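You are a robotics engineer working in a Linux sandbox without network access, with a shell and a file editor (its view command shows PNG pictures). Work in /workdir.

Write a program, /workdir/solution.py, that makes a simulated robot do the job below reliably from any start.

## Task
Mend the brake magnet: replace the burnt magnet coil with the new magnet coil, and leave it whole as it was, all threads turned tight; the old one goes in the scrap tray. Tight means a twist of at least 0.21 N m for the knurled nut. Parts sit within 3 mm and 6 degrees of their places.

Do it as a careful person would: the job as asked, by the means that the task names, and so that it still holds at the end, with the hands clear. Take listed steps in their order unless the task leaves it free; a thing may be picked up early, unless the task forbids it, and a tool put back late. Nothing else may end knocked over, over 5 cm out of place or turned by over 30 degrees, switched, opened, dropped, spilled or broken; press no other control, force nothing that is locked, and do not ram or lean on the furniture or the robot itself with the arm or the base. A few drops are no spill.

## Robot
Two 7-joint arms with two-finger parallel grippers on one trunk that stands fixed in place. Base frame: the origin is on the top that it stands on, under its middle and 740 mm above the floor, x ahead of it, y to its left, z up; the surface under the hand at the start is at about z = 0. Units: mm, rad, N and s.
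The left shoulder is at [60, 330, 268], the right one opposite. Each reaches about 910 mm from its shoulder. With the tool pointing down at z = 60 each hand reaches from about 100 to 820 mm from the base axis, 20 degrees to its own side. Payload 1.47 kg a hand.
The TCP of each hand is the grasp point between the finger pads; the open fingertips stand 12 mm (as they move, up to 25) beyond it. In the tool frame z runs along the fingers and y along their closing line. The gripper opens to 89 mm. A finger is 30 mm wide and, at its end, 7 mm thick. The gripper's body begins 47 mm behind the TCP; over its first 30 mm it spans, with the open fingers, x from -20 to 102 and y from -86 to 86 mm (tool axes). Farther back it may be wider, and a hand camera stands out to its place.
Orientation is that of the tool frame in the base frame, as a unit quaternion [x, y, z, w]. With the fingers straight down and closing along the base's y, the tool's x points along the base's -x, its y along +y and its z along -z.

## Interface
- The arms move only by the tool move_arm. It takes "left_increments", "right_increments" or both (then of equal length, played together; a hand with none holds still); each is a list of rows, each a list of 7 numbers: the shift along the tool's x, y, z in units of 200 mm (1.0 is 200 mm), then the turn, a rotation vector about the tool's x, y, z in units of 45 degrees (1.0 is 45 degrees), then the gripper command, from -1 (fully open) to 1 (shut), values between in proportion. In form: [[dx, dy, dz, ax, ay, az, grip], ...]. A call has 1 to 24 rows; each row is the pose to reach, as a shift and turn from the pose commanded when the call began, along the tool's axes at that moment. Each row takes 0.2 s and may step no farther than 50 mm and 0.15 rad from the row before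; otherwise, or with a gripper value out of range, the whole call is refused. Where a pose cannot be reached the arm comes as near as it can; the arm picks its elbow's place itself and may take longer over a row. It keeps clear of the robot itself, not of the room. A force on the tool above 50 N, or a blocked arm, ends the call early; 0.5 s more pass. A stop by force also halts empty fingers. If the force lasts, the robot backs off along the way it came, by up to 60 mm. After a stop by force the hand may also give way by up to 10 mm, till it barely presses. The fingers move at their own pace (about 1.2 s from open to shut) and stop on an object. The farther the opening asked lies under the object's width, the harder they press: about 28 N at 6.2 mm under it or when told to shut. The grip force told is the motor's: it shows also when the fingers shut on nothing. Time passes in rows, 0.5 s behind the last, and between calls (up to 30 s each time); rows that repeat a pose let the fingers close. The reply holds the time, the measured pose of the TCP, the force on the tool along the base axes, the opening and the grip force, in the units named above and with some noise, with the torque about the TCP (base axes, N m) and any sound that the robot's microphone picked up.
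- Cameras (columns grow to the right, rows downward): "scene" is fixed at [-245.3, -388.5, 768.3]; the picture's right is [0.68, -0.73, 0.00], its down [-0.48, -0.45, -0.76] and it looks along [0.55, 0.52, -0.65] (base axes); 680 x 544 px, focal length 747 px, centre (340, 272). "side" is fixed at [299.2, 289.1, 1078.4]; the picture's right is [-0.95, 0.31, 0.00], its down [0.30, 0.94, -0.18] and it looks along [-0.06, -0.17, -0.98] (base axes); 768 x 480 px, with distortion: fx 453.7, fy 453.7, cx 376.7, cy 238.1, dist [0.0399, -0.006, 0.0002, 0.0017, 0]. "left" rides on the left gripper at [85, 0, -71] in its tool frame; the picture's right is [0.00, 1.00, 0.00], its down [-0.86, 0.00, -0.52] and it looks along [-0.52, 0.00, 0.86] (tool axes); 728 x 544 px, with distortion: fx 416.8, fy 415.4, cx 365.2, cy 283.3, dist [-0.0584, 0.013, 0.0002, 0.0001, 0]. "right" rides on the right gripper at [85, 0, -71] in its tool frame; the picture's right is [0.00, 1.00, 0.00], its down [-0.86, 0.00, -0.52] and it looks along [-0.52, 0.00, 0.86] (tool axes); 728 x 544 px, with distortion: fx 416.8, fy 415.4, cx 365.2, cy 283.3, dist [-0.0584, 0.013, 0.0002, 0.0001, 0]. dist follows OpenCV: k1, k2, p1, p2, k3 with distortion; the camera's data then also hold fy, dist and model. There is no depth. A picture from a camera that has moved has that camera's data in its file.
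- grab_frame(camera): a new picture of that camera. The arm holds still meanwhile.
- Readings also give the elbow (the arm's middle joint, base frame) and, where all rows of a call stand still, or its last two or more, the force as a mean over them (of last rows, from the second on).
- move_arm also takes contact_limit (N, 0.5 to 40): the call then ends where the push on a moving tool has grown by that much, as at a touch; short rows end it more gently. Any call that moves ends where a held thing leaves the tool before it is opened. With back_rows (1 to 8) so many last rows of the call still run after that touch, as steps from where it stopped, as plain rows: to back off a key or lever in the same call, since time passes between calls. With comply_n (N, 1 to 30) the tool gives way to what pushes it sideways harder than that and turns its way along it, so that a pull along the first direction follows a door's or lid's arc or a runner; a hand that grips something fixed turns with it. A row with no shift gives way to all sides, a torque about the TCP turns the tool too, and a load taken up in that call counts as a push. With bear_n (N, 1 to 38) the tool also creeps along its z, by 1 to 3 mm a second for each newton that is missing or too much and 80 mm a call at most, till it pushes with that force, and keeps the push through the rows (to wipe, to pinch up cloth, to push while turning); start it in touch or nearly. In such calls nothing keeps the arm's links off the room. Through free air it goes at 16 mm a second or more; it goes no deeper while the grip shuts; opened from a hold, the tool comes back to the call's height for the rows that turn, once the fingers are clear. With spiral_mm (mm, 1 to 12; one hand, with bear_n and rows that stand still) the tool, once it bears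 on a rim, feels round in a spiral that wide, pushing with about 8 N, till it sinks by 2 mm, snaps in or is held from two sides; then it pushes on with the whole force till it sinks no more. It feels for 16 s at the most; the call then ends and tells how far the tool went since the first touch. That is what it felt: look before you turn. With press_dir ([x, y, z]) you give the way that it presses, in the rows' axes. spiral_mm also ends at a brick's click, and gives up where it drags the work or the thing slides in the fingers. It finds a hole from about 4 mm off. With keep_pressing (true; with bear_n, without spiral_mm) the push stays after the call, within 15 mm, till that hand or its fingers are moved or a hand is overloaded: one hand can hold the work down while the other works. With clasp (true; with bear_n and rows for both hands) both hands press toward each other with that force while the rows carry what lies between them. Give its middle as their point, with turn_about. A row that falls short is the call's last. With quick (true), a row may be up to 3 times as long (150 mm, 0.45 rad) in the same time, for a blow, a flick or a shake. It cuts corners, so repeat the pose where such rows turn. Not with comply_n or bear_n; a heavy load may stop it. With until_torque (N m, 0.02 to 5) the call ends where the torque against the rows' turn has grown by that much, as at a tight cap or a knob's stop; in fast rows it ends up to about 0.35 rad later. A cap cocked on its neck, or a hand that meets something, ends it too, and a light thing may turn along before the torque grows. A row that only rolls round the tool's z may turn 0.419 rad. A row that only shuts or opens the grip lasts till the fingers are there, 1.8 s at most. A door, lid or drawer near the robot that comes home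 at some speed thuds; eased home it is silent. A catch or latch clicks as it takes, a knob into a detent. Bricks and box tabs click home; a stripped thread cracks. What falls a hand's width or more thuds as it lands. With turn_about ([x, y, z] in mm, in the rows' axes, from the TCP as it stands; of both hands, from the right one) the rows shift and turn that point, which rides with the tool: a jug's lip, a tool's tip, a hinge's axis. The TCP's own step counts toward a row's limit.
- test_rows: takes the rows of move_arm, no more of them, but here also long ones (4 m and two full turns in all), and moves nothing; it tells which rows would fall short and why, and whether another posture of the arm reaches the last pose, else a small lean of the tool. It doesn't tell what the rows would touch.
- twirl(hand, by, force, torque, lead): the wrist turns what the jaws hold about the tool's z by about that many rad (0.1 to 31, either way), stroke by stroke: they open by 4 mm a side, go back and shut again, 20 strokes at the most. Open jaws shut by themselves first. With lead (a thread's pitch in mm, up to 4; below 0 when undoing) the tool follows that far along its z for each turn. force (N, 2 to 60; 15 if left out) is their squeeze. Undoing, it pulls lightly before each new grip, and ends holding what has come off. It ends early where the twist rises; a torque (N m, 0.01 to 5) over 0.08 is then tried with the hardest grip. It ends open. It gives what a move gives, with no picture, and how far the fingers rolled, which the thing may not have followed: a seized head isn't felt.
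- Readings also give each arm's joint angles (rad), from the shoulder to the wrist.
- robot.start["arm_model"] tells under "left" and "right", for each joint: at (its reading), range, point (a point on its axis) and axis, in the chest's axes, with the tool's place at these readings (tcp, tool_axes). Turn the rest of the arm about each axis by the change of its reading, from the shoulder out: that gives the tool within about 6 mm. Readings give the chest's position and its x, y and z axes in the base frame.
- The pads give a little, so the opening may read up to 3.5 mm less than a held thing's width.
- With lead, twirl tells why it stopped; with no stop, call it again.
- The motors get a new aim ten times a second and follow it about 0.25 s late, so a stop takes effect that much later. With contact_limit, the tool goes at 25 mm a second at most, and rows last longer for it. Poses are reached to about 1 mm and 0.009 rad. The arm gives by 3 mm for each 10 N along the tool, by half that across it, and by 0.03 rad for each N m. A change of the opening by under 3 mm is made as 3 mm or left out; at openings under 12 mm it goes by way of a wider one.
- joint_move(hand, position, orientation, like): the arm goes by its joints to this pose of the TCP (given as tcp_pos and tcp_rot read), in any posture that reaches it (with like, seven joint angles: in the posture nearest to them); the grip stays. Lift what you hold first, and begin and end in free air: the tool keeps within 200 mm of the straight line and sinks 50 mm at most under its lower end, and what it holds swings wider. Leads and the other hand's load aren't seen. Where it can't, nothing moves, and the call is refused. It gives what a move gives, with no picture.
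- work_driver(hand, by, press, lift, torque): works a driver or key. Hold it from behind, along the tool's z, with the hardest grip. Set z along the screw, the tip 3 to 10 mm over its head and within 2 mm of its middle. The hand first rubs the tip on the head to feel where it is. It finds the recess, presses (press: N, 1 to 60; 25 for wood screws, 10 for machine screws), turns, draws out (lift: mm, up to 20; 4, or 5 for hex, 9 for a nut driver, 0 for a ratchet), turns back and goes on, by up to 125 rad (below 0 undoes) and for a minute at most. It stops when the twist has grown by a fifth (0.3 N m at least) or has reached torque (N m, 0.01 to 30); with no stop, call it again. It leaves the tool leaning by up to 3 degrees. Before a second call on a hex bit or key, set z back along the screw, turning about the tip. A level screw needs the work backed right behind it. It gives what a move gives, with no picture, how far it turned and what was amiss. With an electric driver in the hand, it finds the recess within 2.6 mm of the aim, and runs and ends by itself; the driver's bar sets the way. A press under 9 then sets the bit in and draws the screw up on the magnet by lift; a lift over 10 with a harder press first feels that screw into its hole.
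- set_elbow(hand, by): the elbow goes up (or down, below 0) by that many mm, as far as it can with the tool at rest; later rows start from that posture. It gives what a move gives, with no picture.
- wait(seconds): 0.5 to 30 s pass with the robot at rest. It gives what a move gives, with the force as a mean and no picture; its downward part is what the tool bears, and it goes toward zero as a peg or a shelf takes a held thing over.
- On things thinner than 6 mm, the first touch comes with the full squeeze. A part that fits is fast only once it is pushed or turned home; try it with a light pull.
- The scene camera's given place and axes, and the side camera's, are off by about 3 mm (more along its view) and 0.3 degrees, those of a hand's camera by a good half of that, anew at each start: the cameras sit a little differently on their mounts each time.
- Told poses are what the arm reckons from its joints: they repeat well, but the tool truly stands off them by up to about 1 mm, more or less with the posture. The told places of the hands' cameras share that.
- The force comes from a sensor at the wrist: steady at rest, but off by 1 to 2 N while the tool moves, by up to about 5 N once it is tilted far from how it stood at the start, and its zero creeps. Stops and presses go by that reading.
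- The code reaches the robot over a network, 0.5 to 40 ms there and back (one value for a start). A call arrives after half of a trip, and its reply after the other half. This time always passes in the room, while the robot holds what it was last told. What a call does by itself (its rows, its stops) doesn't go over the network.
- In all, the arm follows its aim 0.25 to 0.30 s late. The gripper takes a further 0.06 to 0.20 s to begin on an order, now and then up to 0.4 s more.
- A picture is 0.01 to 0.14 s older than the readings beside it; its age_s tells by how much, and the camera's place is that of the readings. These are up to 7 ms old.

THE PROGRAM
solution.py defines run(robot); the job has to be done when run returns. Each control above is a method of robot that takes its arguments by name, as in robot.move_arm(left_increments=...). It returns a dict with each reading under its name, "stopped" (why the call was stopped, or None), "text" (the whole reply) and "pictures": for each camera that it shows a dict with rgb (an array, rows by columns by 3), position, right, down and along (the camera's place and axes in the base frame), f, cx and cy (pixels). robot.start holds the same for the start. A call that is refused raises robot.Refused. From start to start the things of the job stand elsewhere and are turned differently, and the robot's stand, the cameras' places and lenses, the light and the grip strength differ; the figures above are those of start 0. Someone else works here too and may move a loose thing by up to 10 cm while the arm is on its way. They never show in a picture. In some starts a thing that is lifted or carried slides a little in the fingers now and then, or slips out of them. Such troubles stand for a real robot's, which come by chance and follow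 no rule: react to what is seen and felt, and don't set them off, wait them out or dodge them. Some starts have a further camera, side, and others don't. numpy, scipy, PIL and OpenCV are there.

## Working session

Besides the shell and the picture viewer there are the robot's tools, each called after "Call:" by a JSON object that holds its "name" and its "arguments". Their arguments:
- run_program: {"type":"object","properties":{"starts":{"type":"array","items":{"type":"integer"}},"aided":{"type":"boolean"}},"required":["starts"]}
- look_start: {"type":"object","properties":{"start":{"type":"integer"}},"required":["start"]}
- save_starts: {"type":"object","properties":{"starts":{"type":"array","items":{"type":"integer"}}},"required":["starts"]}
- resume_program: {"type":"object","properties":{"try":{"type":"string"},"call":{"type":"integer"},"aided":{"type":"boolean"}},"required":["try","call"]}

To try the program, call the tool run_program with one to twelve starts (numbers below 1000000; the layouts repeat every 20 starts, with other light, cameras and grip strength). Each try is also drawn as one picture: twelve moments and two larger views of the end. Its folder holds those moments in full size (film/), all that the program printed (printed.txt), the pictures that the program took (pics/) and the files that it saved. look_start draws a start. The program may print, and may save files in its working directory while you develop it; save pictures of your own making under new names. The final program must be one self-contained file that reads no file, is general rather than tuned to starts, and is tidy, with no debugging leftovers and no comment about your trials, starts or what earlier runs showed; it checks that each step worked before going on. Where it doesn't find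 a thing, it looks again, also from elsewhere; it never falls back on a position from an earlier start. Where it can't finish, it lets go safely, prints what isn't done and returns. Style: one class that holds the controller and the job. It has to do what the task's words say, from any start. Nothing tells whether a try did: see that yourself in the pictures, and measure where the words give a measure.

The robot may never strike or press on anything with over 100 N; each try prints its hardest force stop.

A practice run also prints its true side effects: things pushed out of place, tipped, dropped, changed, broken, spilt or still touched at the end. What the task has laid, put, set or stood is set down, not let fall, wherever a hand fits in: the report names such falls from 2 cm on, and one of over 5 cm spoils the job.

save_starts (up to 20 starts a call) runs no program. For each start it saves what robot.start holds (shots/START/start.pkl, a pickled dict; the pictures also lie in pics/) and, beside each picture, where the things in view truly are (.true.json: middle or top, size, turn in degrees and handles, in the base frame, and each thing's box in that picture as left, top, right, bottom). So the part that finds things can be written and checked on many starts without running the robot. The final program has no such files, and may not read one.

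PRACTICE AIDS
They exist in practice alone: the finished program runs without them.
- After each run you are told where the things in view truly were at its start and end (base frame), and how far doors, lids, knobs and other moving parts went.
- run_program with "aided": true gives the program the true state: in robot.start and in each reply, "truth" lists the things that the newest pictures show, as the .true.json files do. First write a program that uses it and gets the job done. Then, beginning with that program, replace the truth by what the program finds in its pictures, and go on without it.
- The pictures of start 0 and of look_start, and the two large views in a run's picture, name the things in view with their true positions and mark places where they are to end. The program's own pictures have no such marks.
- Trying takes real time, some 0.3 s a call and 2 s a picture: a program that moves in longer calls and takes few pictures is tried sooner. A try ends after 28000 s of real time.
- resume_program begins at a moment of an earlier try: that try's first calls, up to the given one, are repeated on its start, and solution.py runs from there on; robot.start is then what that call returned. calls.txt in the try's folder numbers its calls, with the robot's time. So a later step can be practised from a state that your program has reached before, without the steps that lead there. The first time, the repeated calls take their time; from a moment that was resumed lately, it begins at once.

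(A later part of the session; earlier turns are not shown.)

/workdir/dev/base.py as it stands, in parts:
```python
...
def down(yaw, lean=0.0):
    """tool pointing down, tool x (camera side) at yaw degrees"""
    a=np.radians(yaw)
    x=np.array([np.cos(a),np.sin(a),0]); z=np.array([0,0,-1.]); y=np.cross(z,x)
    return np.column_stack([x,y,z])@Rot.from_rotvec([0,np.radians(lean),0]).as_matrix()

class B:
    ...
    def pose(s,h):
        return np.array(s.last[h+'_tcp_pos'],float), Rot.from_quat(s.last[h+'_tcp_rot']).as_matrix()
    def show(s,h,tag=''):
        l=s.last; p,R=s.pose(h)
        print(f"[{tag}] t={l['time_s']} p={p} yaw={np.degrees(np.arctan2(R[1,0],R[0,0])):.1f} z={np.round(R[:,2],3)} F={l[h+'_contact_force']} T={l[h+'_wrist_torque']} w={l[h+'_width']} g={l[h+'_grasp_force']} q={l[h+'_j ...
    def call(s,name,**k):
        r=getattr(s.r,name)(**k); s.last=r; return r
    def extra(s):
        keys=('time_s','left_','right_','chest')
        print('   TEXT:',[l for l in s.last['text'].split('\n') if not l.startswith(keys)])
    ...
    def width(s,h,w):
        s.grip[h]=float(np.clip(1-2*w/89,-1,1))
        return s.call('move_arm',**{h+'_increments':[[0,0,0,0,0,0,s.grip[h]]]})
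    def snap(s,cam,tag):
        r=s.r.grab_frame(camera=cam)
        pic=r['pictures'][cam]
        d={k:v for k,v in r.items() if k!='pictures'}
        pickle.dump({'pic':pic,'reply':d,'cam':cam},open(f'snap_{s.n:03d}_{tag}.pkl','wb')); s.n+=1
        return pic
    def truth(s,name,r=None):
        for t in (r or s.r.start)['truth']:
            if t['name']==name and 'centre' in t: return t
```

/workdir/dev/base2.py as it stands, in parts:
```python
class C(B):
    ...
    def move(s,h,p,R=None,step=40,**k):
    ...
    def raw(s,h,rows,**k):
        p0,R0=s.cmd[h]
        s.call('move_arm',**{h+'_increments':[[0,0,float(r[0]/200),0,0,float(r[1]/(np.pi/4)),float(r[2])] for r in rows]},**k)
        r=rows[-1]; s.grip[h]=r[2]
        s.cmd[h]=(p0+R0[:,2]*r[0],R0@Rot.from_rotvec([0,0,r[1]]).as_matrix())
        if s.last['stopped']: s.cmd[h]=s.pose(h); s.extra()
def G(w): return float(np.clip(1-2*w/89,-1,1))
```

View /workdir/view/a.png

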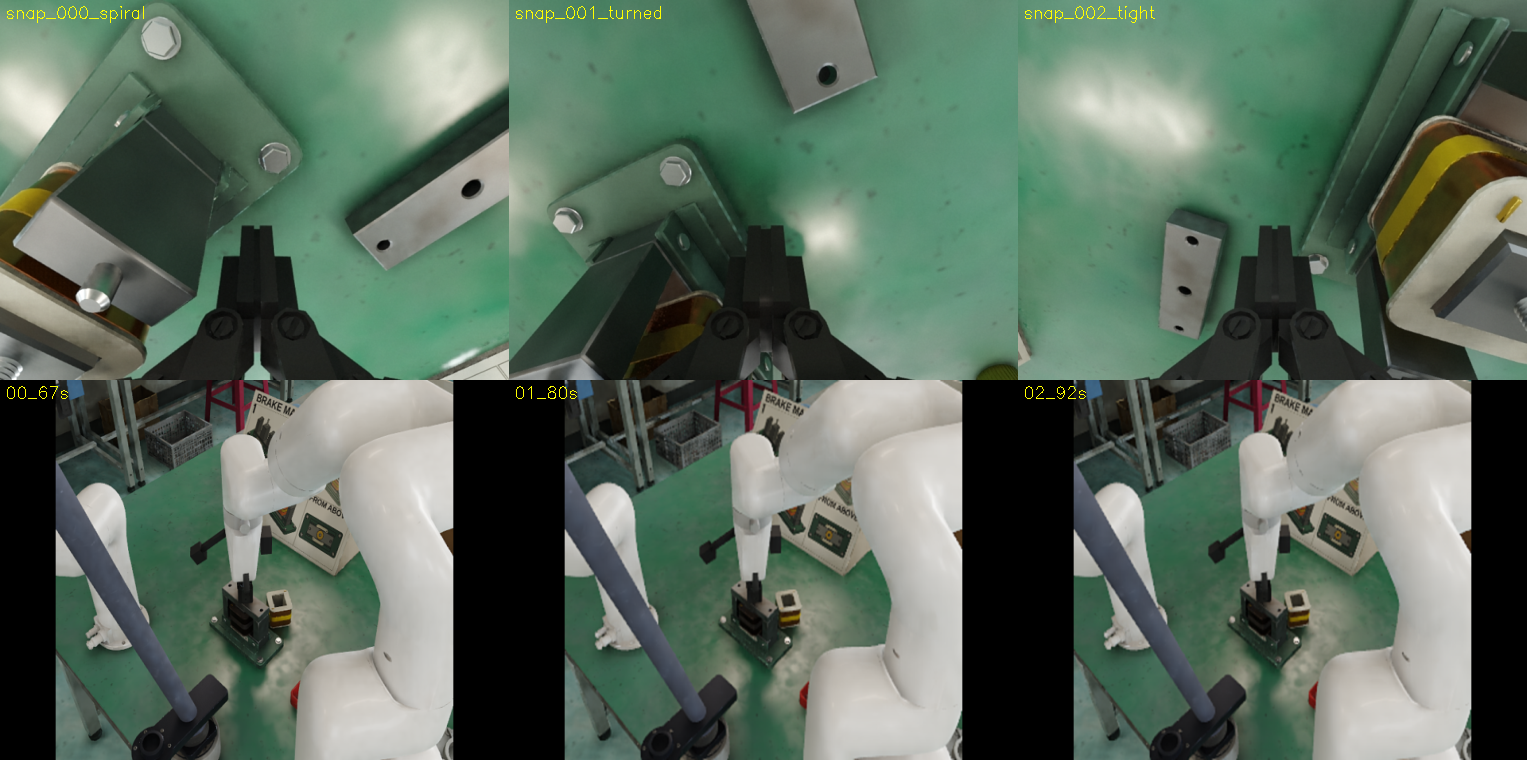

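```bash
cd /workdir; paste runs/007_start0/calls.txt runs/008_start0/calls.txt | awk '{d=$6-$2; if (d-p>0.15||p-d>0.15) print; p=d}' | head
```

```text
125 192.7 s move_arm	125 191.9 s move_arm
126 194.2 s move_arm	126 193.8 s move_arm
128 197.8 s move_arm	128 197.1 s move_arm
130 198.9 s move_arm	130 202.7 s move_arm
133 202.2 s move_arm	133 205.3 s move_arm
135 205.6 s move_arm	135 208.0 s move_arm
136 207.5 s move_arm	136 210.1 s move_arm
139 211.5 s move_arm	139 214.7 s move_arm
	141 227.3 s move_arm
	143 228.3 s move_arm
```

```bash
cd /workdir; cat > dev/e8.py <<'E'
def run(robot):
    b=C(robot); h='right'
    m=np.array([245,100,0.]); t0=time.time()
    b.cmd[h]=(m+[0,0,128.9+3.82+4],down(138.4)); 
    b.call('move_arm',right_increments=[[0,0,-0.01,0,0,0,1]]); b.show(h,'pull')
    tot=19.2
    for k in range(14):
        rows=[(4,0,1),(4,0,G(38))]+[(4,0.4*i,G(38)) for i in range(1,9)]+[(4,3.2,1)]
        z0,a0=(4,3.2)
        rows+=[(z0-0.637*i/8,a0-0.4*i,1) for i in range(1,9)]+[(z0-4.637,a0-3.2,1)]*3
        b.raw(h,rows); tot+=3.2; b.show(h,f'stroke {tot:.1f}')
        if b.last[h+'_contact_force'][2]>-2: break
    b.move(h,m+[0,0,148],step=4); b.snap(h,'nuthand')
    for dx in (0,0.6,1.2,1.8,-0.6,-1.2,-1.8,2.5):
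        b.move(h,m+[dx,0,145]); b.move(h,m+[dx,0,130],step=1,contact_limit=3); b.show(h,f'land {dx}')
        b.call('move_arm',right_increments=[[0,0,0,0,0,0,1]]*6,bear_n=7); b.show(h,f'  bear'); b.cmd[h]=b.pose(h)
        if b.last[h+'_width']<25: return
        if dx!=2.5: b.move(h,b.cmd[h][0]*[1,1,0]+[0,0,145],step=3); b.show(h,'  up')
    b.call('move_arm',right_increments=[[0,0,0,0,0,0,1]]*3,bear_n=6,spiral_mm=4); b.show(h,'spiral'); b.extra(); b.cmd[h]=b.pose(h); b.snap(h,'spiral')
    if b.last[h+'_width']<25 or b.pose(h)[0][2]>139.5: return
    for i in range(4):
        b.call('move_arm',right_increments=[[0,0,0,0,0,0.4*j/(np.pi/4),1] for j in (1,2)],bear_n=4); b.show(h,'turn'); b.extra()
    b.cmd[h]=b.pose(h); b.snap(h,'turned')
    b.raw(h,[(-4,0,1)]*3); b.show(h,'pull')
    if b.last[h+'_contact_force'][2]>-2: return
    b.raw(h,[(4,0,1)]*2); b.show(h,'back')
    for k in range(16):
        rows=[(0,0,G(38))]+[(0,-0.4*i,G(38)) for i in range(1,9)]+[(0,-3.2,1)]
        b.raw(h,rows)
        b.raw(h,[(0.637*i/8,0.4*i,1) for i in range(1,9)],until_torque=0.15); b.show(h,f'stroke {k}')
        if b.last['stopped']: break
    b.snap(h,'tight')
    for i in range(14):
        b.raw(h,[(0,0.04,1)]*3); b.show(h,'more'); b.extra()
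        if b.last['stopped']: break
    print('real',time.time()-t0)
E
cat dev/base.py dev/base2.py dev/e8.py > solution.py
```

```text
(no output)
```

Call:
{"name": "resume_program", "arguments": {"try": "006_start0", "call": 42, "aided": true}}

```text
start 0: the program ran to its end; ended at 242 s after 86 calls; force stops 0; side effects: brake nut is still touched; picture: runs/009_start0/film.png
truly, at the start (base frame, mm): magnet coil middle [334.0, 75.0, 24.0], turned 144.0 degrees; keeper bar middle [245.0, 100.0, 94.0], turned -90.0 degrees; knurled nut middle [245.0, 100.0, 109.0], turned -90.0 degrees; burnt magnet coil middle [245.0, 100.0, 58.0], turned -90.0 degrees; scrap tray top [250.0, -150.0, 4.0], turned -90.0 degrees; leaflet middle [621.0, 258.0, 133.0], turned -90.0 degrees; scrap tray middle [250.0, -150.0, 15.0], turned -90.0 degrees; brake motor middle [598.0, -270.0, 82.0], turned -82.0 degrees
truly, at the end (base frame, mm): magnet coil middle [334.0, 75.0, 24.0], turned 144.0 degrees; keeper bar middle [245.0, 100.0, 94.0], turned -90.0 degrees; knurled nut middle [245.0, 100.0, 109.0], turned -64.0 degrees; burnt magnet coil middle [245.0, 100.0, 58.0], turned -90.0 degrees; scrap tray middle [250.0, -150.0, 15.0], turned -90.0 degrees; leaflet middle [621.0, 258.0, 133.0], turned -90.0 degrees
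0.819, 1.805] el=[104.0, -252.1, 551.9] stop=None
   TEXT: ["right joints allow a turn about the tool's z of: [1.222, -4.887]"]
[more] t=234.4 p=[244.6 100.3 127.6] yaw=-37.2 z=[-0.002  0.001 -1.   ] F=[-1.4, 1.9, 0.2] T=[-0.09, 0.06, 0.23] w=29.2 g=27.7 q=[0.901, 0.131, 0.271, 2.197, -0.045, 0.819, 1.848] el=[104.0, -252.1, 551.9] stop=None
   TEXT: ["right joints allow a turn about the tool's z of: [1.222, -5.585]"]
[more] t=235.5 p=[245.  100.  127.6] yaw=-39.3 z=[-0.002  0.001 -1.   ] F=[0.3, -0.9, 1.7] T=[-0.21, 0.11, 0.2] w=29.2 g=28.1 q=[0.902, 0.131, 0.267, 2.196, -0.045, 0.819, 1.881] el=[104.0, -252.1, 551.9] stop=None
   TEXT: ["right joints allow a turn about the tool's z of: [1.222, -5.061]"]
[more] t=236.6 p=[244.9 100.1 127.5] yaw=-41.8 z=[-0.002  0.001 -1.   ] F=[-0.5, -0.3, 1.7] T=[-0.17, 0.11, 0.19] w=29.2 g=28.6 q=[0.904, 0.131, 0.265, 2.196, -0.044, 0.819, 1.927] el=[104.0, -252.1, 551.9] stop=None
   TEXT: ["right joints allow a turn about the tool's z of: [1.047, -5.061]"]
[more] t=237.8 p=[244.9 100.1 127.5] yaw=-44.2 z=[-0.002  0.001 -1.   ] F=[0.4, 0.5, 0.2] T=[-0.15, 0.12, 0.14] w=29.2 g=27.6 q=[0.908, 0.133, 0.262, 2.196, -0.044, 0.819, 1.967] el=[104.0, -252.1, 551.9] stop=None
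   TEXT: ["right joints allow a turn about the tool's z of: [1.047, -5.061]"]
[more] t=238.9 p=[244.9 100.2 127.5] yaw=-46.4 z=[-0.002  0.001 -1.   ] F=[0.0, -0.4, 0.9] T=[-0.13, 0.13, 0.14] w=28.8 g=28.0 q=[0.909, 0.133, 0.26, 2.196, -0.044, 0.819, 2.007] el=[104.0, -252.1, 551.9] stop=None
   TEXT: ["right joints allow a turn about the tool's z of: [1.047, -5.061]"]
[more] t=240.0 p=[244.9 100.2 127.5] yaw=-48.8 z=[-0.003 -0.001 -1.   ] F=[-0.2, -0.7, 1.2] T=[-0.13, 0.09, 0.07] w=28.8 g=27.6 q=[0.911, 0.133, 0.257, 2.196, -0.042, 0.819, 2.047] el=[104.0, -252.1, 551.9] stop=None
   TEXT: ["right joints allow a turn about the tool's z of: [1.047, -5.76]"]
[more] t=241.1 p=[244.8 100.3 127.5] yaw=-51.0 z=[-0.002  0.001 -1.   ] F=[0.3, 1.2, 0.1] T=[0.02, -0.02, 0.19] w=28.8 g=27.5 q=[0.915, 0.133, 0.255, 2.196, -0.042, 0.819, 2.086] el=[103.9, -251.1, 552.0] stop=None
   TEXT: ["right joints allow a turn about the tool's z of: [0.873, -5.236]"]
[more] t=242.2 p=[244.7 100.5 127.5] yaw=-53.2 z=[-0.002  0.001 -1.   ] F=[0.0, 0.4, 0.4] T=[-0.09, 0.05, 0.19] w=28.8 g=28.5 q=[0.916, 0.133, 0.253, 2.196, -0.042, 0.817, 2.124] el=[103.9, -251.1, 552.0] stop=None
   TEXT: ["right joints allow a turn about the tool's z of: [0.873, -5.236]"]
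real 208.78693962097168
```

```bash
cd /workdir; cat runs/009_start0/printed.txt | sed -e 's/ q=.*stop=/ /' -e 's/"right joints allow[^"]*"//' -e 's/; the commanded pose.*//' | grep -v 'TEXT: \[\]' | grep -v "TEXT.*force on the tool changed" | cut -c1-170
```

```text
[pull] t=73.3 p=[244.9 100.2 133.1] yaw=138.4 z=[ 0.003 -0.003 -1.   ] F=[-1.8, -0.3, -6.8] T=[0.0, -0.04, 0.02] w=29.2 g=28.3 None
[stroke 22.4] t=79.6 p=[245.1 100.1 133.2] yaw=138.4 z=[-0.001 -0.002 -1.   ] F=[-1.4, 0.3, -10.4] T=[-0.02, 0.01, 0.01] w=29.2 g=28.0 None
[stroke 25.6] t=86.0 p=[245.3  99.9 133.5] yaw=138.3 z=[-0.001 -0.002 -1.   ] F=[-1.9, 0.1, -9.5] T=[-0.01, -0.06, 0.04] w=28.8 g=28.1 None
[stroke 28.8] t=92.1 p=[245.1 100.1 134.2] yaw=138.4 z=[ 0.002 -0.001 -1.   ] F=[-1.5, -0.2, -10.1] T=[0.05, 0.0, 0.01] w=28.8 g=28.1 None
[stroke 32.0] t=98.0 p=[244.8 100.3 134.8] yaw=138.6 z=[ 0.  0. -1.] F=[-1.7, -0.1, -10.2] T=[0.04, 0.0, 0.04] w=28.8 g=28.3 None
[stroke 35.2] t=104.1 p=[245.3  99.8 135.7] yaw=138.4 z=[-0.004  0.001 -1.   ] F=[-1.9, 0.7, -10.3] T=[-0.05, -0.04, 0.01] w=28.8 g=27.3 None
[stroke 38.4] t=110.4 p=[245.2 100.7 140.1] yaw=138.4 z=[-0.001 -0.002 -1.   ] F=[0.3, 0.3, -0.8] T=[-0.06, 0.05, 0.0] w=29.2 g=27.8 None
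[land 0] t=114.5 p=[244.8 100.3 136.3] yaw=138.4 z=[-0.003 -0.003 -1.   ] F=[-0.5, 0.4, 0.3] T=[-0.07, 0.03, 0.02] w=29.2 g=27.2 stopped in row 9 (right hand): the force 
[  bear] t=116.2 p=[244.7 100.4 136.3] yaw=138.5 z=[-0.001 -0.002 -1.   ] F=[-2.9, -4.3, 5.7] T=[-0.07, 0.01, 0.03] w=29.2 g=27.8 None
[  up] t=117.3 p=[245.7 101.  142.7] yaw=138.4 z=[-0.001 -0.002 -1.   ] F=[0.1, 0.2, -1.9] T=[-0.04, 0.02, 0.01] w=29.2 g=28.0 None
[land 0.6] t=119.4 p=[245.9 100.7 140.6] yaw=138.4 z=[-0.001 -0.002 -1.   ] F=[-0.7, 0.6, -0.4] T=[-0.04, 0.03, 0.01] w=29.2 g=28.1 stopped in row 4 (right hand): the for
[  bear] t=121.1 p=[245.5 100.8 140.1] yaw=138.5 z=[-0.002  0.001 -1.   ] F=[-3.0, -1.3, 5.6] T=[-0.07, 0.07, 0.01] w=29.2 g=27.7 None
[  up] t=122.0 p=[246.8 100.4 141.6] yaw=138.4 z=[-0.001 -0.002 -1.   ] F=[-0.4, 0.3, -0.2] T=[-0.06, 0.02, 0.01] w=29.2 g=27.6 None
[land 1.2] t=124.0 p=[247.2  99.6 141.7] yaw=138.4 z=[-0.003 -0.003 -1.   ] F=[-1.0, -0.2, 0.3] T=[-0.04, 0.05, 0.01] w=29.2 g=27.7 stopped in row 3 (right hand): the for
[  bear] t=125.7 p=[246.  100.8 140.5] yaw=138.5 z=[-0.004  0.001 -1.   ] F=[-3.6, -0.1, 5.4] T=[-0.06, 0.14, 0.0] w=29.2 g=28.1 None
[  up] t=126.6 p=[247.   99.4 141.4] yaw=138.4 z=[-0.002  0.001 -1.   ] F=[-1.4, 1.1, 0.0] T=[-0.01, 0.07, 0.01] w=29.2 g=28.0 None
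[land 1.8] t=128.4 p=[248.2  98.5 142. ] yaw=138.4 z=[-0.001 -0.002 -1.   ] F=[-0.1, 0.6, 0.3] T=[-0.01, 0.0, 0.0] w=29.2 g=28.0 stopped in row 3 (right hand): the force 
[  bear] t=130.1 p=[248.5  98.9 142. ] yaw=138.4 z=[-0.001 -0.002 -1.   ] F=[-1.1, -2.2, 6.2] T=[-0.11, 0.11, 0.02] w=29.2 g=27.4 None
[  up] t=130.8 p=[247.8  98.1 142. ] yaw=138.4 z=[-0.001 -0.002 -1.   ] F=[0.5, 0.8, 0.3] T=[-0.06, 0.0, 0.01] w=29.2 g=28.0 None
[land -0.6] t=133.1 p=[244.5 100.  137.4] yaw=138.4 z=[-0.001 -0.002 -1.   ] F=[0.4, 0.8, -0.8] T=[-0.01, -0.02, 0.01] w=29.2 g=27.6 stopped in row 5 (right hand): the fo
[  bear] t=134.8 p=[244.7 100.4 136.7] yaw=138.4 z=[ 0.001  0.002 -1.   ] F=[0.6, -0.8, 4.9] T=[-0.07, 0.02, -0.01] w=29.2 g=28.0 None
[  up] t=135.9 p=[243.4  99.2 141.6] yaw=138.4 z=[ 0.001 -0.003 -1.   ] F=[0.1, 0.6, -0.7] T=[-0.05, 0.01, 0.0] w=29.2 g=28.1 None
[land -1.2] t=138.0 p=[243.6  99.8 140.9] yaw=138.4 z=[ 0.001 -0.003 -1.   ] F=[0.8, 0.6, 0.0] T=[-0.02, -0.01, 0.01] w=29.2 g=28.0 stopped in row 4 (right hand): the for
[  bear] t=139.7 p=[244.4 100.3 136.6] yaw=138.4 z=[ 0.002 -0.001 -1.   ] F=[0.4, -1.6, 7.6] T=[-0.09, 0.01, 0.0] w=29.2 g=27.5 None
[  up] t=140.8 p=[244.1  99.6 140.1] yaw=138.3 z=[ 0.003  0.001 -1.   ] F=[3.0, 2.0, -1.0] T=[-0.04, -0.09, 0.0] w=29.2 g=28.0 None
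[land -1.8] t=142.6 p=[242.6  99.6 141.5] yaw=138.4 z=[-0.001 -0.002 -1.   ] F=[1.0, 0.7, 0.8] T=[-0.01, -0.06, 0.0] w=29.2 g=27.6 stopped in row 3 (right hand): the forc
[  bear] t=144.3 p=[243.6 100.2 140.4] yaw=138.3 z=[ 0.008  0.003 -1.   ] F=[3.1, -0.7, 6.4] T=[-0.04, -0.12, 0.0] w=29.2 g=28.2 None
[  up] t=145.3 p=[242.6  99.6 141.3] yaw=138.3 z=[ 0.003  0.001 -1.   ] F=[3.3, 1.5, 0.7] T=[0.04, -0.08, 0.0] w=29.2 g=28.1 None
[land 2.5] t=147.4 p=[245.1  99.2 140.6] yaw=138.4 z=[-0.001 -0.002 -1.   ] F=[-1.3, 1.3, -0.1] T=[0.02, -0.01, 0.01] w=29.2 g=28.1 stopped in row 5 (right hand): the for
[  bear] t=149.2 p=[245.2 100.  137. ] yaw=138.5 z=[ 0.  0. -1.] F=[-2.8, -1.1, 6.6] T=[-0.05, 0.11, 0.0] w=28.8 g=27.7 None
[spiral] t=154.4 p=[245.2 100.1 136.8] yaw=138.8 z=[-0.    -0.006 -1.   ] F=[-0.6, 0.6, 0.8] T=[-0.06, 0.06, 0.01] w=28.8 g=27.9 stopped in row 3 (right hand): it sank an
   TEXT: [, 'the right tool went since the first touch: [0.0, 0.2, -0.2]', 'stopped in row 3 (right hand): it sank and bears again, or is held from two sides
[turn] t=155.7 p=[245.3 100.1 136.6] yaw=92.8 z=[-0.001 -0.001 -1.   ] F=[-1.0, -1.8, 4.6] T=[-0.06, -0.01, 0.03] w=28.8 g=27.9 None
[turn] t=156.6 p=[245.3 100.2 136.3] yaw=46.7 z=[-0.006 -0.002 -1.   ] F=[-0.2, -0.9, 2.5] T=[-0.02, 0.06, 0.01] w=28.8 g=27.8 None
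[turn] t=157.6 p=[245.2 100.1 136.1] yaw=1.0 z=[ 0.002  0.002 -1.   ] F=[-0.8, -0.4, 2.8] T=[-0.06, 0.02, 0.04] w=28.8 g=28.5 None
[turn] t=158.6 p=[245.1 100.  136. ] yaw=-45.0 z=[ 0.003  0.001 -1.   ] F=[-0.3, -0.5, 2.9] T=[-0.07, 0.07, 0.03] w=28.8 g=27.9 None
[pull] t=159.7 p=[245.1 100.  136. ] yaw=-45.0 z=[ 0.001  0.002 -1.   ] F=[1.2, 3.6, -5.2] T=[0.05, -0.01, 0.0] w=28.8 g=27.6 None
[back] t=160.7 p=[245.1 100.  136. ] yaw=-44.8 z=[ 0.001  0.002 -1.   ] F=[-0.6, -0.4, 2.6] T=[-0.04, 0.02, -0.02] w=28.8 g=28.1 None
[stroke 0] t=166.5 p=[244.8 100.3 134.1] yaw=-44.6 z=[-0.003 -0.003 -1.   ] F=[0.1, 0.6, 0.1] T=[-0.07, 0.01, 0.0] w=28.8 g=27.7 None
[stroke 1] t=172.6 p=[245.1 100.  133. ] yaw=-44.7 z=[-0.001 -0.002 -1.   ] F=[0.5, 0.0, -0.4] T=[-0.07, 0.05, -0.01] w=28.8 g=27.6 None
[stroke 2] t=178.5 p=[245.1 100.1 132.6] yaw=-44.5 z=[ 0.001 -0.003 -1.   ] F=[0.4, 0.2, -0.1] T=[-0.07, 0.03, 0.03] w=28.8 g=28.3 None
[stroke 3] t=184.5 p=[245.  100.1 132.2] yaw=-44.8 z=[-0.001 -0.002 -1.   ] F=[-0.1, 0.2, -0.3] T=[-0.03, 0.01, 0.0] w=29.2 g=28.1 None
[stroke 4] t=190.6 p=[245.2  99.8 131.2] yaw=-44.6 z=[-0.001 -0.002 -1.   ] F=[0.2, -0.1, -0.1] T=[-0.02, 0.0, 0.02] w=29.2 g=28.0 None
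[stroke 5] t=196.4 p=[245.  100.  130.8] yaw=-44.7 z=[-0.001 -0.002 -1.   ] F=[0.0, 0.2, -0.3] T=[-0.03, 0.02, -0.02] w=29.2 g=28.2 None
[stroke 6] t=202.5 p=[244.9 100.2 130.3] yaw=-44.7 z=[-0.002  0.001 -1.   ] F=[0.1, 0.2, 0.1] T=[-0.02, 0.04, 0.03] w=28.8 g=28.0 None
[stroke 7] t=208.3 p=[245.2 100.  129.9] yaw=-44.7 z=[-0.001 -0.002 -1.   ] F=[-0.1, 0.1, -0.1] T=[-0.02, 0.0, 0.03] w=28.3 g=28.1 None
[stroke 8] t=214.4 p=[244.9 100.4 128.7] yaw=-44.6 z=[-0.002  0.001 -1.   ] F=[0.1, 0.9, 0.0] T=[-0.07, 0.02, -0.02] w=28.8 g=27.9 None
[stroke 9] t=220.4 p=[245.  100.3 128.3] yaw=-44.7 z=[-0.002  0.001 -1.   ] F=[-0.2, 0.4, 0.0] T=[-0.03, 0.02, -0.02] w=29.2 g=27.8 None
   TEXT: [, 'stopped in row 8 (right hand): the torque grew by the amount asked
[stroke 10] t=226.5 p=[245.1  99.8 127.7] yaw=-22.0 z=[ 0. -0. -1.] F=[0.1, -0.3, 0.1] T=[0.08, -0.01, -0.21] w=28.8 g=27.6 stopped in row 8 (right hand): the torque grew
[more] t=227.7 p=[244.9  99.9 127.7] yaw=-23.3 z=[ 0. -0. -1.] F=[0.1, 0.4, 0.1] T=[-0.06, 0.05, 0.24] w=28.8 g=28.1 None
[more] t=228.8 p=[244.8  99.9 127.7] yaw=-25.4 z=[ 0. -0. -1.] F=[0.6, 1.5, 0.0] T=[0.04, -0.03, 0.24] w=28.8 g=27.8 None
[more] t=229.9 p=[244.7 100.  127.7] yaw=-27.9 z=[ 0. -0. -1.] F=[0.1, 0.0, 0.2] T=[-0.03, 0.03, 0.31] w=28.8 g=27.8 None
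[more] t=231.0 p=[244.6 100.1 127.7] yaw=-30.1 z=[ 0. -0. -1.] F=[0.3, 0.8, -0.1] T=[-0.04, 0.05, 0.35] w=28.8 g=27.5 None
[more] t=232.2 p=[244.6 100.2 127.6] yaw=-32.3 z=[ 0. -0. -1.] F=[0.4, 0.1, 0.2] T=[-0.02, 0.05, 0.34] w=28.8 g=27.8 None
[more] t=233.3 p=[244.5 100.3 127.6] yaw=-34.6 z=[-0.002  0.001 -1.   ] F=[0.3, 1.2, 0.1] T=[0.1, -0.1, 0.29] w=28.8 g=27.4 None
[more] t=234.4 p=[244.6 100.3 127.6] yaw=-37.2 z=[-0.002  0.001 -1.   ] F=[-1.4, 1.9, 0.2] T=[-0.09, 0.06, 0.23] w=29.2 g=27.7 None
[more] t=235.5 p=[245.  100.  127.6] yaw=-39.3 z=[-0.002  0.001 -1.   ] F=[0.3, -0.9, 1.7] T=[-0.21, 0.11, 0.2] w=29.2 g=28.1 None
[more] t=236.6 p=[244.9 100.1 127.5] yaw=-41.8 z=[-0.002  0.001 -1.   ] F=[-0.5, -0.3, 1.7] T=[-0.17, 0.11, 0.19] w=29.2 g=28.6 None
[more] t=237.8 p=[244.9 100.1 127.5] yaw=-44.2 z=[-0.002  0.001 -1.   ] F=[0.4, 0.5, 0.2] T=[-0.15, 0.12, 0.14] w=29.2 g=27.6 None
[more] t=238.9 p=[244.9 100.2 127.5] yaw=-46.4 z=[-0.002  0.001 -1.   ] F=[0.0, -0.4, 0.9] T=[-0.13, 0.13, 0.14] w=28.8 g=28.0 None
[more] t=240.0 p=[244.9 100.2 127.5] yaw=-48.8 z=[-0.003 -0.001 -1.   ] F=[-0.2, -0.7, 1.2] T=[-0.13, 0.09, 0.07] w=28.8 g=27.6 None
[more] t=241.1 p=[244.8 100.3 127.5] yaw=-51.0 z=[-0.002  0.001 -1.   ] F=[0.3, 1.2, 0.1] T=[0.02, -0.02, 0.19] w=28.8 g=27.5 None
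[more] t=242.2 p=[244.7 100.5 127.5] yaw=-53.2 z=[-0.002  0.001 -1.   ] F=[0.0, 0.4, 0.4] T=[-0.09, 0.05, 0.19] w=28.8 g=28.5 None
real 208.78693962097168
```

```bash
cd /workdir; grep -n " 32.0 s\| 33.4 s" runs/006_start0/calls.txt; cat > dev/e9.py <<'E'
def run(robot):
    b=C(robot); h='right'
    def log(tag):
        b.call('wait',seconds=0.5); T=b.last[h+'_wrist_torque']; w=b.last[h+'_width']; p,R=b.pose(h)
        r=robot.grab_frame(camera=h); t=b.truth('knurled nut',r)
        print(tag,'hand %.1f'%np.degrees(np.arctan2(R[1,0],R[0,0])),'nut',t['yaw'],t['centre'],'T',T,'w',w,'F',b.last[h+'_contact_force'],[l for l in b.last['text'].split('\n') if 'sound' in l or 'hear' in l])
    b.move(h,[245,100,128.5],down(90)); b.width(h,0); log('grip')
    for i in range(12):
        b.raw(h,[(0,0.06,1)]*2); log('cw')
    b.width(h,40); b.width(h,0); log('regrip')
    for i in range(6):
        b.raw(h,[(0,0.06,1)]*2); log('cw')
    b.width(h,40); b.width(h,0); log('regrip')
    for i in range(12):
        b.raw(h,[(0,-0.06,1)]*2); log('ccw')
    b.call('twirl',hand=h,by=3,force=28,torque=0.3,lead=1.25); b.extra(); log('twirl'); b.cmd[h]=b.pose(h)
    b.width(h,0); log('regrip')
    for i in range(6):
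        b.raw(h,[(0,-0.03,1)]*2); log('ccw')
E
cat dev/base.py dev/base2.py dev/e9.py > solution.py
```

```text
26:26 32.0 s move_arm
27:27 33.4 s move_arm
```

Call:
{"name": "resume_program", "arguments": {"try": "006_start0", "call": 26, "aided": true}}

```text
start 0: the program ran to its end; ended at 139 s after 126 calls; force stops 0; side effects: brake nut is still touched; picture: runs/010_start0/film.png
truly, at the start (base frame, mm): magnet coil middle [334.0, 75.0, 24.0], turned 144.0 degrees; keeper bar middle [245.0, 100.0, 94.0], turned -90.0 degrees; knurled nut middle [245.0, 100.0, 109.0], turned -90.0 degrees; burnt magnet coil middle [245.0, 100.0, 58.0], turned -90.0 degrees; scrap tray top [250.0, -150.0, 4.0], turned -90.0 degrees; leaflet middle [621.0, 258.0, 133.0], turned -90.0 degrees; scrap tray middle [250.0, -150.0, 15.0], turned -90.0 degrees; brake motor middle [598.0, -270.0, 82.0], turned -82.0 degrees
truly, at the end (base frame, mm): magnet coil middle [334.0, 75.0, 24.0], turned 144.0 degrees; keeper bar middle [245.0, 100.0, 94.0], turned -90.0 degrees; knurled nut middle [245.0, 100.0, 109.0], turned -100.0 degrees; burnt magnet coil middle [245.0, 100.0, 58.0], turned -90.0 degrees; scrap tray top [250.0, -150.0, 4.0], turned -90.0 degrees; scrap tray middle [250.0, -150.0, 15.0], turned -90.0 degrees; leaflet middle [621.0, 258.0, 133.0], turned -90.0 degrees
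and 38.6 nut -100.0 [245.0, 100.0, 109.0] T [0.03, 0.11, 0.11] w 29.2 F [0.4, 0.1, -0.1] []
cw hand 35.3 nut -100.0 [245.0, 100.0, 109.0] T [-0.08, -0.1, 0.09] w 29.2 F [0.1, 0.1, -0.1] []
cw hand 31.8 nut -100.0 [245.0, 100.0, 109.0] T [-0.08, -0.08, -0.03] w 29.2 F [0.2, 0.3, 0.0] []
cw hand 28.2 nut -100.0 [245.0, 100.0, 109.0] T [0.02, 0.1, 0.02] w 28.8 F [-0.1, 0.5, -0.3] []
regrip hand 28.1 nut -100.0 [245.0, 100.0, 109.0] T [-0.16, -0.08, -0.09] w 28.8 F [0.3, 0.5, 0.1] []
ccw hand 31.3 nut -97.0 [245.0, 100.0, 109.0] T [0.02, 0.06, -0.22] w 28.8 F [0.1, 0.6, 0.0] []
ccw hand 34.7 nut -94.0 [245.0, 100.0, 109.0] T [0.1, 0.13, -0.13] w 28.8 F [-0.2, -0.1, 0.1] []
ccw hand 38.4 nut -90.0 [245.0, 100.0, 109.0] T [-0.06, 0.02, -0.07] w 28.8 F [0.0, 0.5, 0.1] []
ccw hand 41.7 nut -87.0 [245.0, 100.0, 109.0] T [-0.02, 0.07, -0.02] w 28.8 F [0.5, 0.4, -0.1] []
ccw hand 45.3 nut -83.0 [245.0, 100.0, 109.0] T [-0.06, -0.02, -0.02] w 28.8 F [0.2, 0.4, -0.1] []
ccw hand 48.6 nut -80.0 [245.0, 100.0, 109.0] T [-0.07, 0.02, 0.01] w 28.8 F [0.3, 0.5, 0.1] []
ccw hand 51.8 nut -77.0 [245.0, 100.0, 109.0] T [-0.07, 0.06, -0.01] w 28.8 F [0.2, 0.7, 0.3] []
ccw hand 55.5 nut -73.0 [245.0, 100.0, 109.0] T [-0.03, 0.04, -0.03] w 28.8 F [0.1, 0.4, 0.2] []
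ccw hand 58.7 nut -70.0 [245.0, 100.0, 109.0] T [-0.06, 0.02, -0.03] w 28.8 F [-0.1, 0.4, 0.2] []
ccw hand 62.3 nut -66.0 [245.0, 100.0, 109.0] T [-0.01, 0.04, -0.03] w 28.8 F [0.1, 0.2, 0.1] []
ccw hand 65.8 nut -62.0 [245.0, 100.0, 109.0] T [-0.08, 0.02, 0.01] w 28.8 F [0.2, 0.6, 0.1] []
ccw hand 69.2 nut -59.0 [245.0, 100.0, 109.0] T [-0.08, 0.03, 0.0] w 28.8 F [-0.2, -0.6, 2.6] []
   TEXT: ['fingers rolled: 3.002', 'strokes: 3']
twirl hand -72.0 nut -101.0 [245.0, 100.0, 109.0] T [-0.05, 0.02, 0.0] w 43.3 F [0.1, 0.3, 0.0] []
regrip hand -72.0 nut -101.0 [245.0, 100.0, 109.0] T [-0.07, -0.07, 0.06] w 28.8 F [0.1, 0.5, -0.3] []
ccw hand -70.4 nut -101.0 [245.0, 100.0, 109.0] T [-0.07, -0.06, -0.04] w 28.8 F [0.3, 0.2, 0.0] []
ccw hand -69.0 nut -101.0 [245.0, 100.0, 109.0] T [-0.06, 0.07, 0.01] w 28.8 F [0.3, 0.6, -0.3] []
ccw hand -67.3 nut -101.0 [245.0, 100.0, 109.0] T [0.03, 0.02, -0.05] w 28.3 F [0.0, -0.1, 0.0] []
ccw hand -65.8 nut -101.0 [245.0, 100.0, 109.0] T [-0.14, 0.08, -0.18] w 28.8 F [-0.5, -0.5, 1.1] []
ccw hand -63.9 nut -101.0 [245.0, 100.0, 109.0] T [-0.18, 0.17, -0.22] w 28.8 F [0.3, -0.2, 0.6] []
ccw hand -62.3 nut -100.0 [245.0, 100.0, 109.0] T [-0.08, 0.1, -0.19] w 28.8 F [-0.7, -1.2, 1.6] []
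```

```bash
cd /workdir; cat runs/010_start0/printed.txt | cut -c1-270
```

```text
grip hand 90.0 nut -90.0 [245.0, 100.0, 109.0] T [-0.04, 0.04, -0.01] w 29.2 F [0.9, 0.3, 0.0] []
cw hand 86.8 nut -93.0 [245.0, 100.0, 109.0] T [0.01, 0.06, 0.05] w 29.2 F [0.4, 0.0, -0.1] []
cw hand 83.5 nut -95.0 [245.0, 100.0, 109.0] T [0.01, 0.1, 0.12] w 29.2 F [0.4, 0.4, 0.0] []
cw hand 80.0 nut -95.0 [245.0, 100.0, 109.0] T [-0.03, 0.01, 0.07] w 29.2 F [0.2, 0.1, 0.0] []
cw hand 76.6 nut -95.0 [245.0, 100.0, 109.0] T [-0.03, 0.05, 0.15] w 28.8 F [0.1, 0.2, 0.0] []
cw hand 73.2 nut -96.0 [245.0, 100.0, 109.0] T [-0.01, 0.03, 0.24] w 28.8 F [0.0, 0.0, 0.1] []
cw hand 69.6 nut -98.0 [245.0, 100.0, 109.0] T [0.01, 0.02, 0.08] w 28.8 F [0.2, 0.4, -0.3] []
cw hand 66.4 nut -99.0 [245.0, 100.0, 109.0] T [0.05, 0.19, 0.23] w 28.8 F [0.7, 0.0, 0.1] []
cw hand 62.7 nut -99.0 [245.0, 100.0, 109.0] T [-0.07, -0.12, 0.05] w 29.2 F [0.2, -0.1, -0.1] []
cw hand 59.3 nut -99.0 [245.0, 100.0, 109.0] T [0.04, 0.03, -0.04] w 29.2 F [0.6, 0.2, -0.2] []
cw hand 55.8 nut -100.0 [245.0, 100.0, 109.0] T [-0.06, -0.04, -0.06] w 29.2 F [0.5, 0.1, -0.3] []
cw hand 52.4 nut -100.0 [245.0, 100.0, 109.0] T [-0.02, -0.01, -0.12] w 28.8 F [0.6, -0.1, -0.3] []
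cw hand 48.6 nut -100.0 [245.0, 100.0, 109.0] T [-0.1, -0.05, -0.09] w 28.8 F [0.4, 0.4, -0.2] []
regrip hand 48.6 nut -100.0 [245.0, 100.0, 109.0] T [0.07, 0.14, 0.08] w 28.8 F [-0.1, 0.4, -0.2] []
cw hand 45.5 nut -100.0 [245.0, 100.0, 109.0] T [-0.09, -0.07, 0.18] w 28.8 F [-0.3, 0.3, 0.3] []
cw hand 42.3 nut -100.0 [245.0, 100.0, 109.0] T [-0.03, -0.11, 0.16] w 28.8 F [0.0, -0.2, 0.0] []
cw hand 38.6 nut -100.0 [245.0, 100.0, 109.0] T [0.03, 0.11, 0.11] w 29.2 F [0.4, 0.1, -0.1] []
cw hand 35.3 nut -100.0 [245.0, 100.0, 109.0] T [-0.08, -0.1, 0.09] w 29.2 F [0.1, 0.1, -0.1] []
cw hand 31.8 nut -100.0 [245.0, 100.0, 109.0] T [-0.08, -0.08, -0.03] w 29.2 F [0.2, 0.3, 0.0] []
cw hand 28.2 nut -100.0 [245.0, 100.0, 109.0] T [0.02, 0.1, 0.02] w 28.8 F [-0.1, 0.5, -0.3] []
regrip hand 28.1 nut -100.0 [245.0, 100.0, 109.0] T [-0.16, -0.08, -0.09] w 28.8 F [0.3, 0.5, 0.1] []
ccw hand 31.3 nut -97.0 [245.0, 100.0, 109.0] T [0.02, 0.06, -0.22] w 28.8 F [0.1, 0.6, 0.0] []
ccw hand 34.7 nut -94.0 [245.0, 100.0, 109.0] T [0.1, 0.13, -0.13] w 28.8 F [-0.2, -0.1, 0.1] []
ccw hand 38.4 nut -90.0 [245.0, 100.0, 109.0] T [-0.06, 0.02, -0.07] w 28.8 F [0.0, 0.5, 0.1] []
ccw hand 41.7 nut -87.0 [245.0, 100.0, 109.0] T [-0.02, 0.07, -0.02] w 28.8 F [0.5, 0.4, -0.1] []
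ccw hand 45.3 nut -83.0 [245.0, 100.0, 109.0] T [-0.06, -0.02, -0.02] w 28.8 F [0.2, 0.4, -0.1] []
ccw hand 48.6 nut -80.0 [245.0, 100.0, 109.0] T [-0.07, 0.02, 0.01] w 28.8 F [0.3, 0.5, 0.1] []
ccw hand 51.8 nut -77.0 [245.0, 100.0, 109.0] T [-0.07, 0.06, -0.01] w 28.8 F [0.2, 0.7, 0.3] []
ccw hand 55.5 nut -73.0 [245.0, 100.0, 109.0] T [-0.03, 0.04, -0.03] w 28.8 F [0.1, 0.4, 0.2] []
ccw hand 58.7 nut -70.0 [245.0, 100.0, 109.0] T [-0.06, 0.02, -0.03] w 28.8 F [-0.1, 0.4, 0.2] []
ccw hand 62.3 nut -66.0 [245.0, 100.0, 109.0] T [-0.01, 0.04, -0.03] w 28.8 F [0.1, 0.2, 0.1] []
ccw hand 65.8 nut -62.0 [245.0, 100.0, 109.0] T [-0.08, 0.02, 0.01] w 28.8 F [0.2, 0.6, 0.1] []
ccw hand 69.2 nut -59.0 [245.0, 100.0, 109.0] T [-0.08, 0.03, 0.0] w 28.8 F [-0.2, -0.6, 2.6] []
   TEXT: ['fingers rolled: 3.002', 'strokes: 3']
twirl hand -72.0 nut -101.0 [245.0, 100.0, 109.0] T [-0.05, 0.02, 0.0] w 43.3 F [0.1, 0.3, 0.0] []
regrip hand -72.0 nut -101.0 [245.0, 100.0, 109.0] T [-0.07, -0.07, 0.06] w 28.8 F [0.1, 0.5, -0.3] []
ccw hand -70.4 nut -101.0 [245.0, 100.0, 109.0] T [-0.07, -0.06, -0.04] w 28.8 F [0.3, 0.2, 0.0] []
ccw hand -69.0 nut -101.0 [245.0, 100.0, 109.0] T [-0.06, 0.07, 0.01] w 28.8 F [0.3, 0.6, -0.3] []
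ccw hand -67.3 nut -101.0 [245.0, 100.0, 109.0] T [0.03, 0.02, -0.05] w 28.3 F [0.0, -0.1, 0.0] []
ccw hand -65.8 nut -101.0 [245.0, 100.0, 109.0] T [-0.14, 0.08, -0.18] w 28.8 F [-0.5, -0.5, 1.1] []
ccw hand -63.9 nut -101.0 [245.0, 100.0, 109.0] T [-0.18, 0.17, -0.22] w 28.8 F [0.3, -0.2, 0.6] []
ccw hand -62.3 nut -100.0 [245.0, 100.0, 109.0] T [-0.08, 0.1, -0.19] w 28.8 F [-0.7, -1.2, 1.6] []
```

```bash
cd /workdir; cat > dev/e10.py <<'E'
def run(robot):
    b=C(robot); h='right'
    def log(tag):
        T=b.last[h+'_wrist_torque']; w=b.last[h+'_width']; p,R=b.pose(h); st=b.last['stopped']; tx=b.last['text']
        r=robot.grab_frame(camera=h); t=b.truth('knurled nut',r)
        print(tag,'hand %.1f'%np.degrees(np.arctan2(R[1,0],R[0,0])),'nut',t['yaw'],'T',T,'w',w,(st or '')[:60],[l for l in tx.split('\n') if 'sound' in l or 'hear' in l or 'crack' in l])
    def reset(yaw=130):
        b.width(h,40); b.move(h,[245,100,128.5],down(yaw)); b.width(h,0)
    def loosen():
        reset(60); b.raw(h,[(0,-0.1*i,1) for i in range(1,9)]); log('  loosened')
    b.extra=lambda:None
    loosen()
    for step,lims in ((0.05,(0.2,0.25,0.3,0.35,0.4)),(0.15,(0.25,0.35,0.45,0.6)),(0.4,(0.25,0.45,0.6,None))):
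        for lim in lims:
            reset(); n=min(24,int(2.4/step))
            b.raw(h,[(0,step*i,1) for i in range(1,n+1)],**({'until_torque':lim} if lim else {})); log(f'step {step} lim {lim}')
        loosen()
E
cat dev/base.py dev/base2.py dev/e10.py > solution.py
```

```text
(no output)
```

Call:
{"name": "resume_program", "arguments": {"try": "006_start0", "call": 26, "aided": true}}

```text
start 0: the program ran to its end; ended at 157 s after 85 calls; force stops 0; side effects: brake nut is still touched; picture: runs/011_start0/film.png
truly, at the start (base frame, mm): magnet coil middle [334.0, 75.0, 24.0], turned 144.0 degrees; keeper bar middle [245.0, 100.0, 94.0], turned -90.0 degrees; knurled nut middle [245.0, 100.0, 109.0], turned -90.0 degrees; burnt magnet coil middle [245.0, 100.0, 58.0], turned -90.0 degrees; scrap tray top [250.0, -150.0, 4.0], turned -90.0 degrees; leaflet middle [621.0, 258.0, 133.0], turned -90.0 degrees; scrap tray middle [250.0, -150.0, 15.0], turned -90.0 degrees; brake motor middle [598.0, -270.0, 82.0], turned -82.0 degrees
truly, at the end (base frame, mm): magnet coil middle [334.0, 75.0, 24.0], turned 144.0 degrees; keeper bar middle [245.0, 100.0, 94.0], turned -90.0 degrees; knurled nut middle [245.0, 100.0, 109.0], turned -104.0 degrees; burnt magnet coil middle [245.0, 100.0, 58.0], turned -90.0 degrees; scrap tray middle [250.0, -150.0, 15.0], turned -90.0 degrees; leaflet middle [621.0, 258.0, 133.0], turned -90.0 degrees
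  loosened hand 106.0 nut -44.0 T [-0.04, 0.03, -0.03] w 28.8  []
step 0.05 lim 0.2 hand 79.9 nut -92.0 T [-0.08, -0.06, -0.13] w 28.8 stopped in row 19 (right hand): the torque grew by the amoun []
step 0.05 lim 0.25 hand 119.9 nut -95.0 T [0.06, 0.0, -0.11] w 28.8 stopped in row 5 (right hand): the torque grew by the amount []
step 0.05 lim 0.3 hand 118.5 nut -97.0 T [-0.04, 0.03, -0.24] w 28.8 stopped in row 6 (right hand): the torque grew by the amount []
step 0.05 lim 0.35 hand 114.7 nut -98.0 T [-0.05, 0.07, -0.19] w 28.8 stopped in row 7 (right hand): the torque grew by the amount []
step 0.05 lim 0.4 hand 62.1 nut -100.0 T [-0.09, 0.03, 0.33] w 29.2  []
  loosened hand 106.3 nut -66.0 T [-0.06, 0.04, -0.01] w 28.8  []
step 0.15 lim 0.25 hand 93.2 nut -97.0 T [-0.02, 0.09, -0.28] w 28.8 stopped in row 6 (right hand): the torque grew by the amount []
step 0.15 lim 0.35 hand 111.8 nut -99.0 T [-0.02, 0.03, -0.12] w 28.8 stopped in row 3 (right hand): the torque grew by the amount []
step 0.15 lim 0.45 hand -6.5 nut -100.0 T [-0.06, -0.01, 0.32] w 29.2  []
step 0.15 lim 0.6 hand -6.7 nut -101.0 T [-0.05, -0.03, 0.31] w 29.2  []
  loosened hand 106.2 nut -67.0 T [0.01, -0.03, -0.01] w 28.8  []
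step 0.4 lim 0.25 hand 85.2 nut -86.0 T [-0.05, 0.06, -0.04] w 28.8 stopped in row 4 (right hand): the torque grew by the amount []
step 0.4 lim 0.45 hand 16.1 nut -103.0 T [-0.02, -0.04, 0.38] w 28.8  []
step 0.4 lim 0.6 hand 15.9 nut -104.0 T [0.0, -0.04, 0.31] w 28.8  []
step 0.4 lim None hand 15.7 nut -104.0 T [0.06, 0.02, 0.14] w 28.8  []
  loosened hand 105.7 nut -104.0 T [-0.01, 0.0, -0.14] w 28.8  []
```

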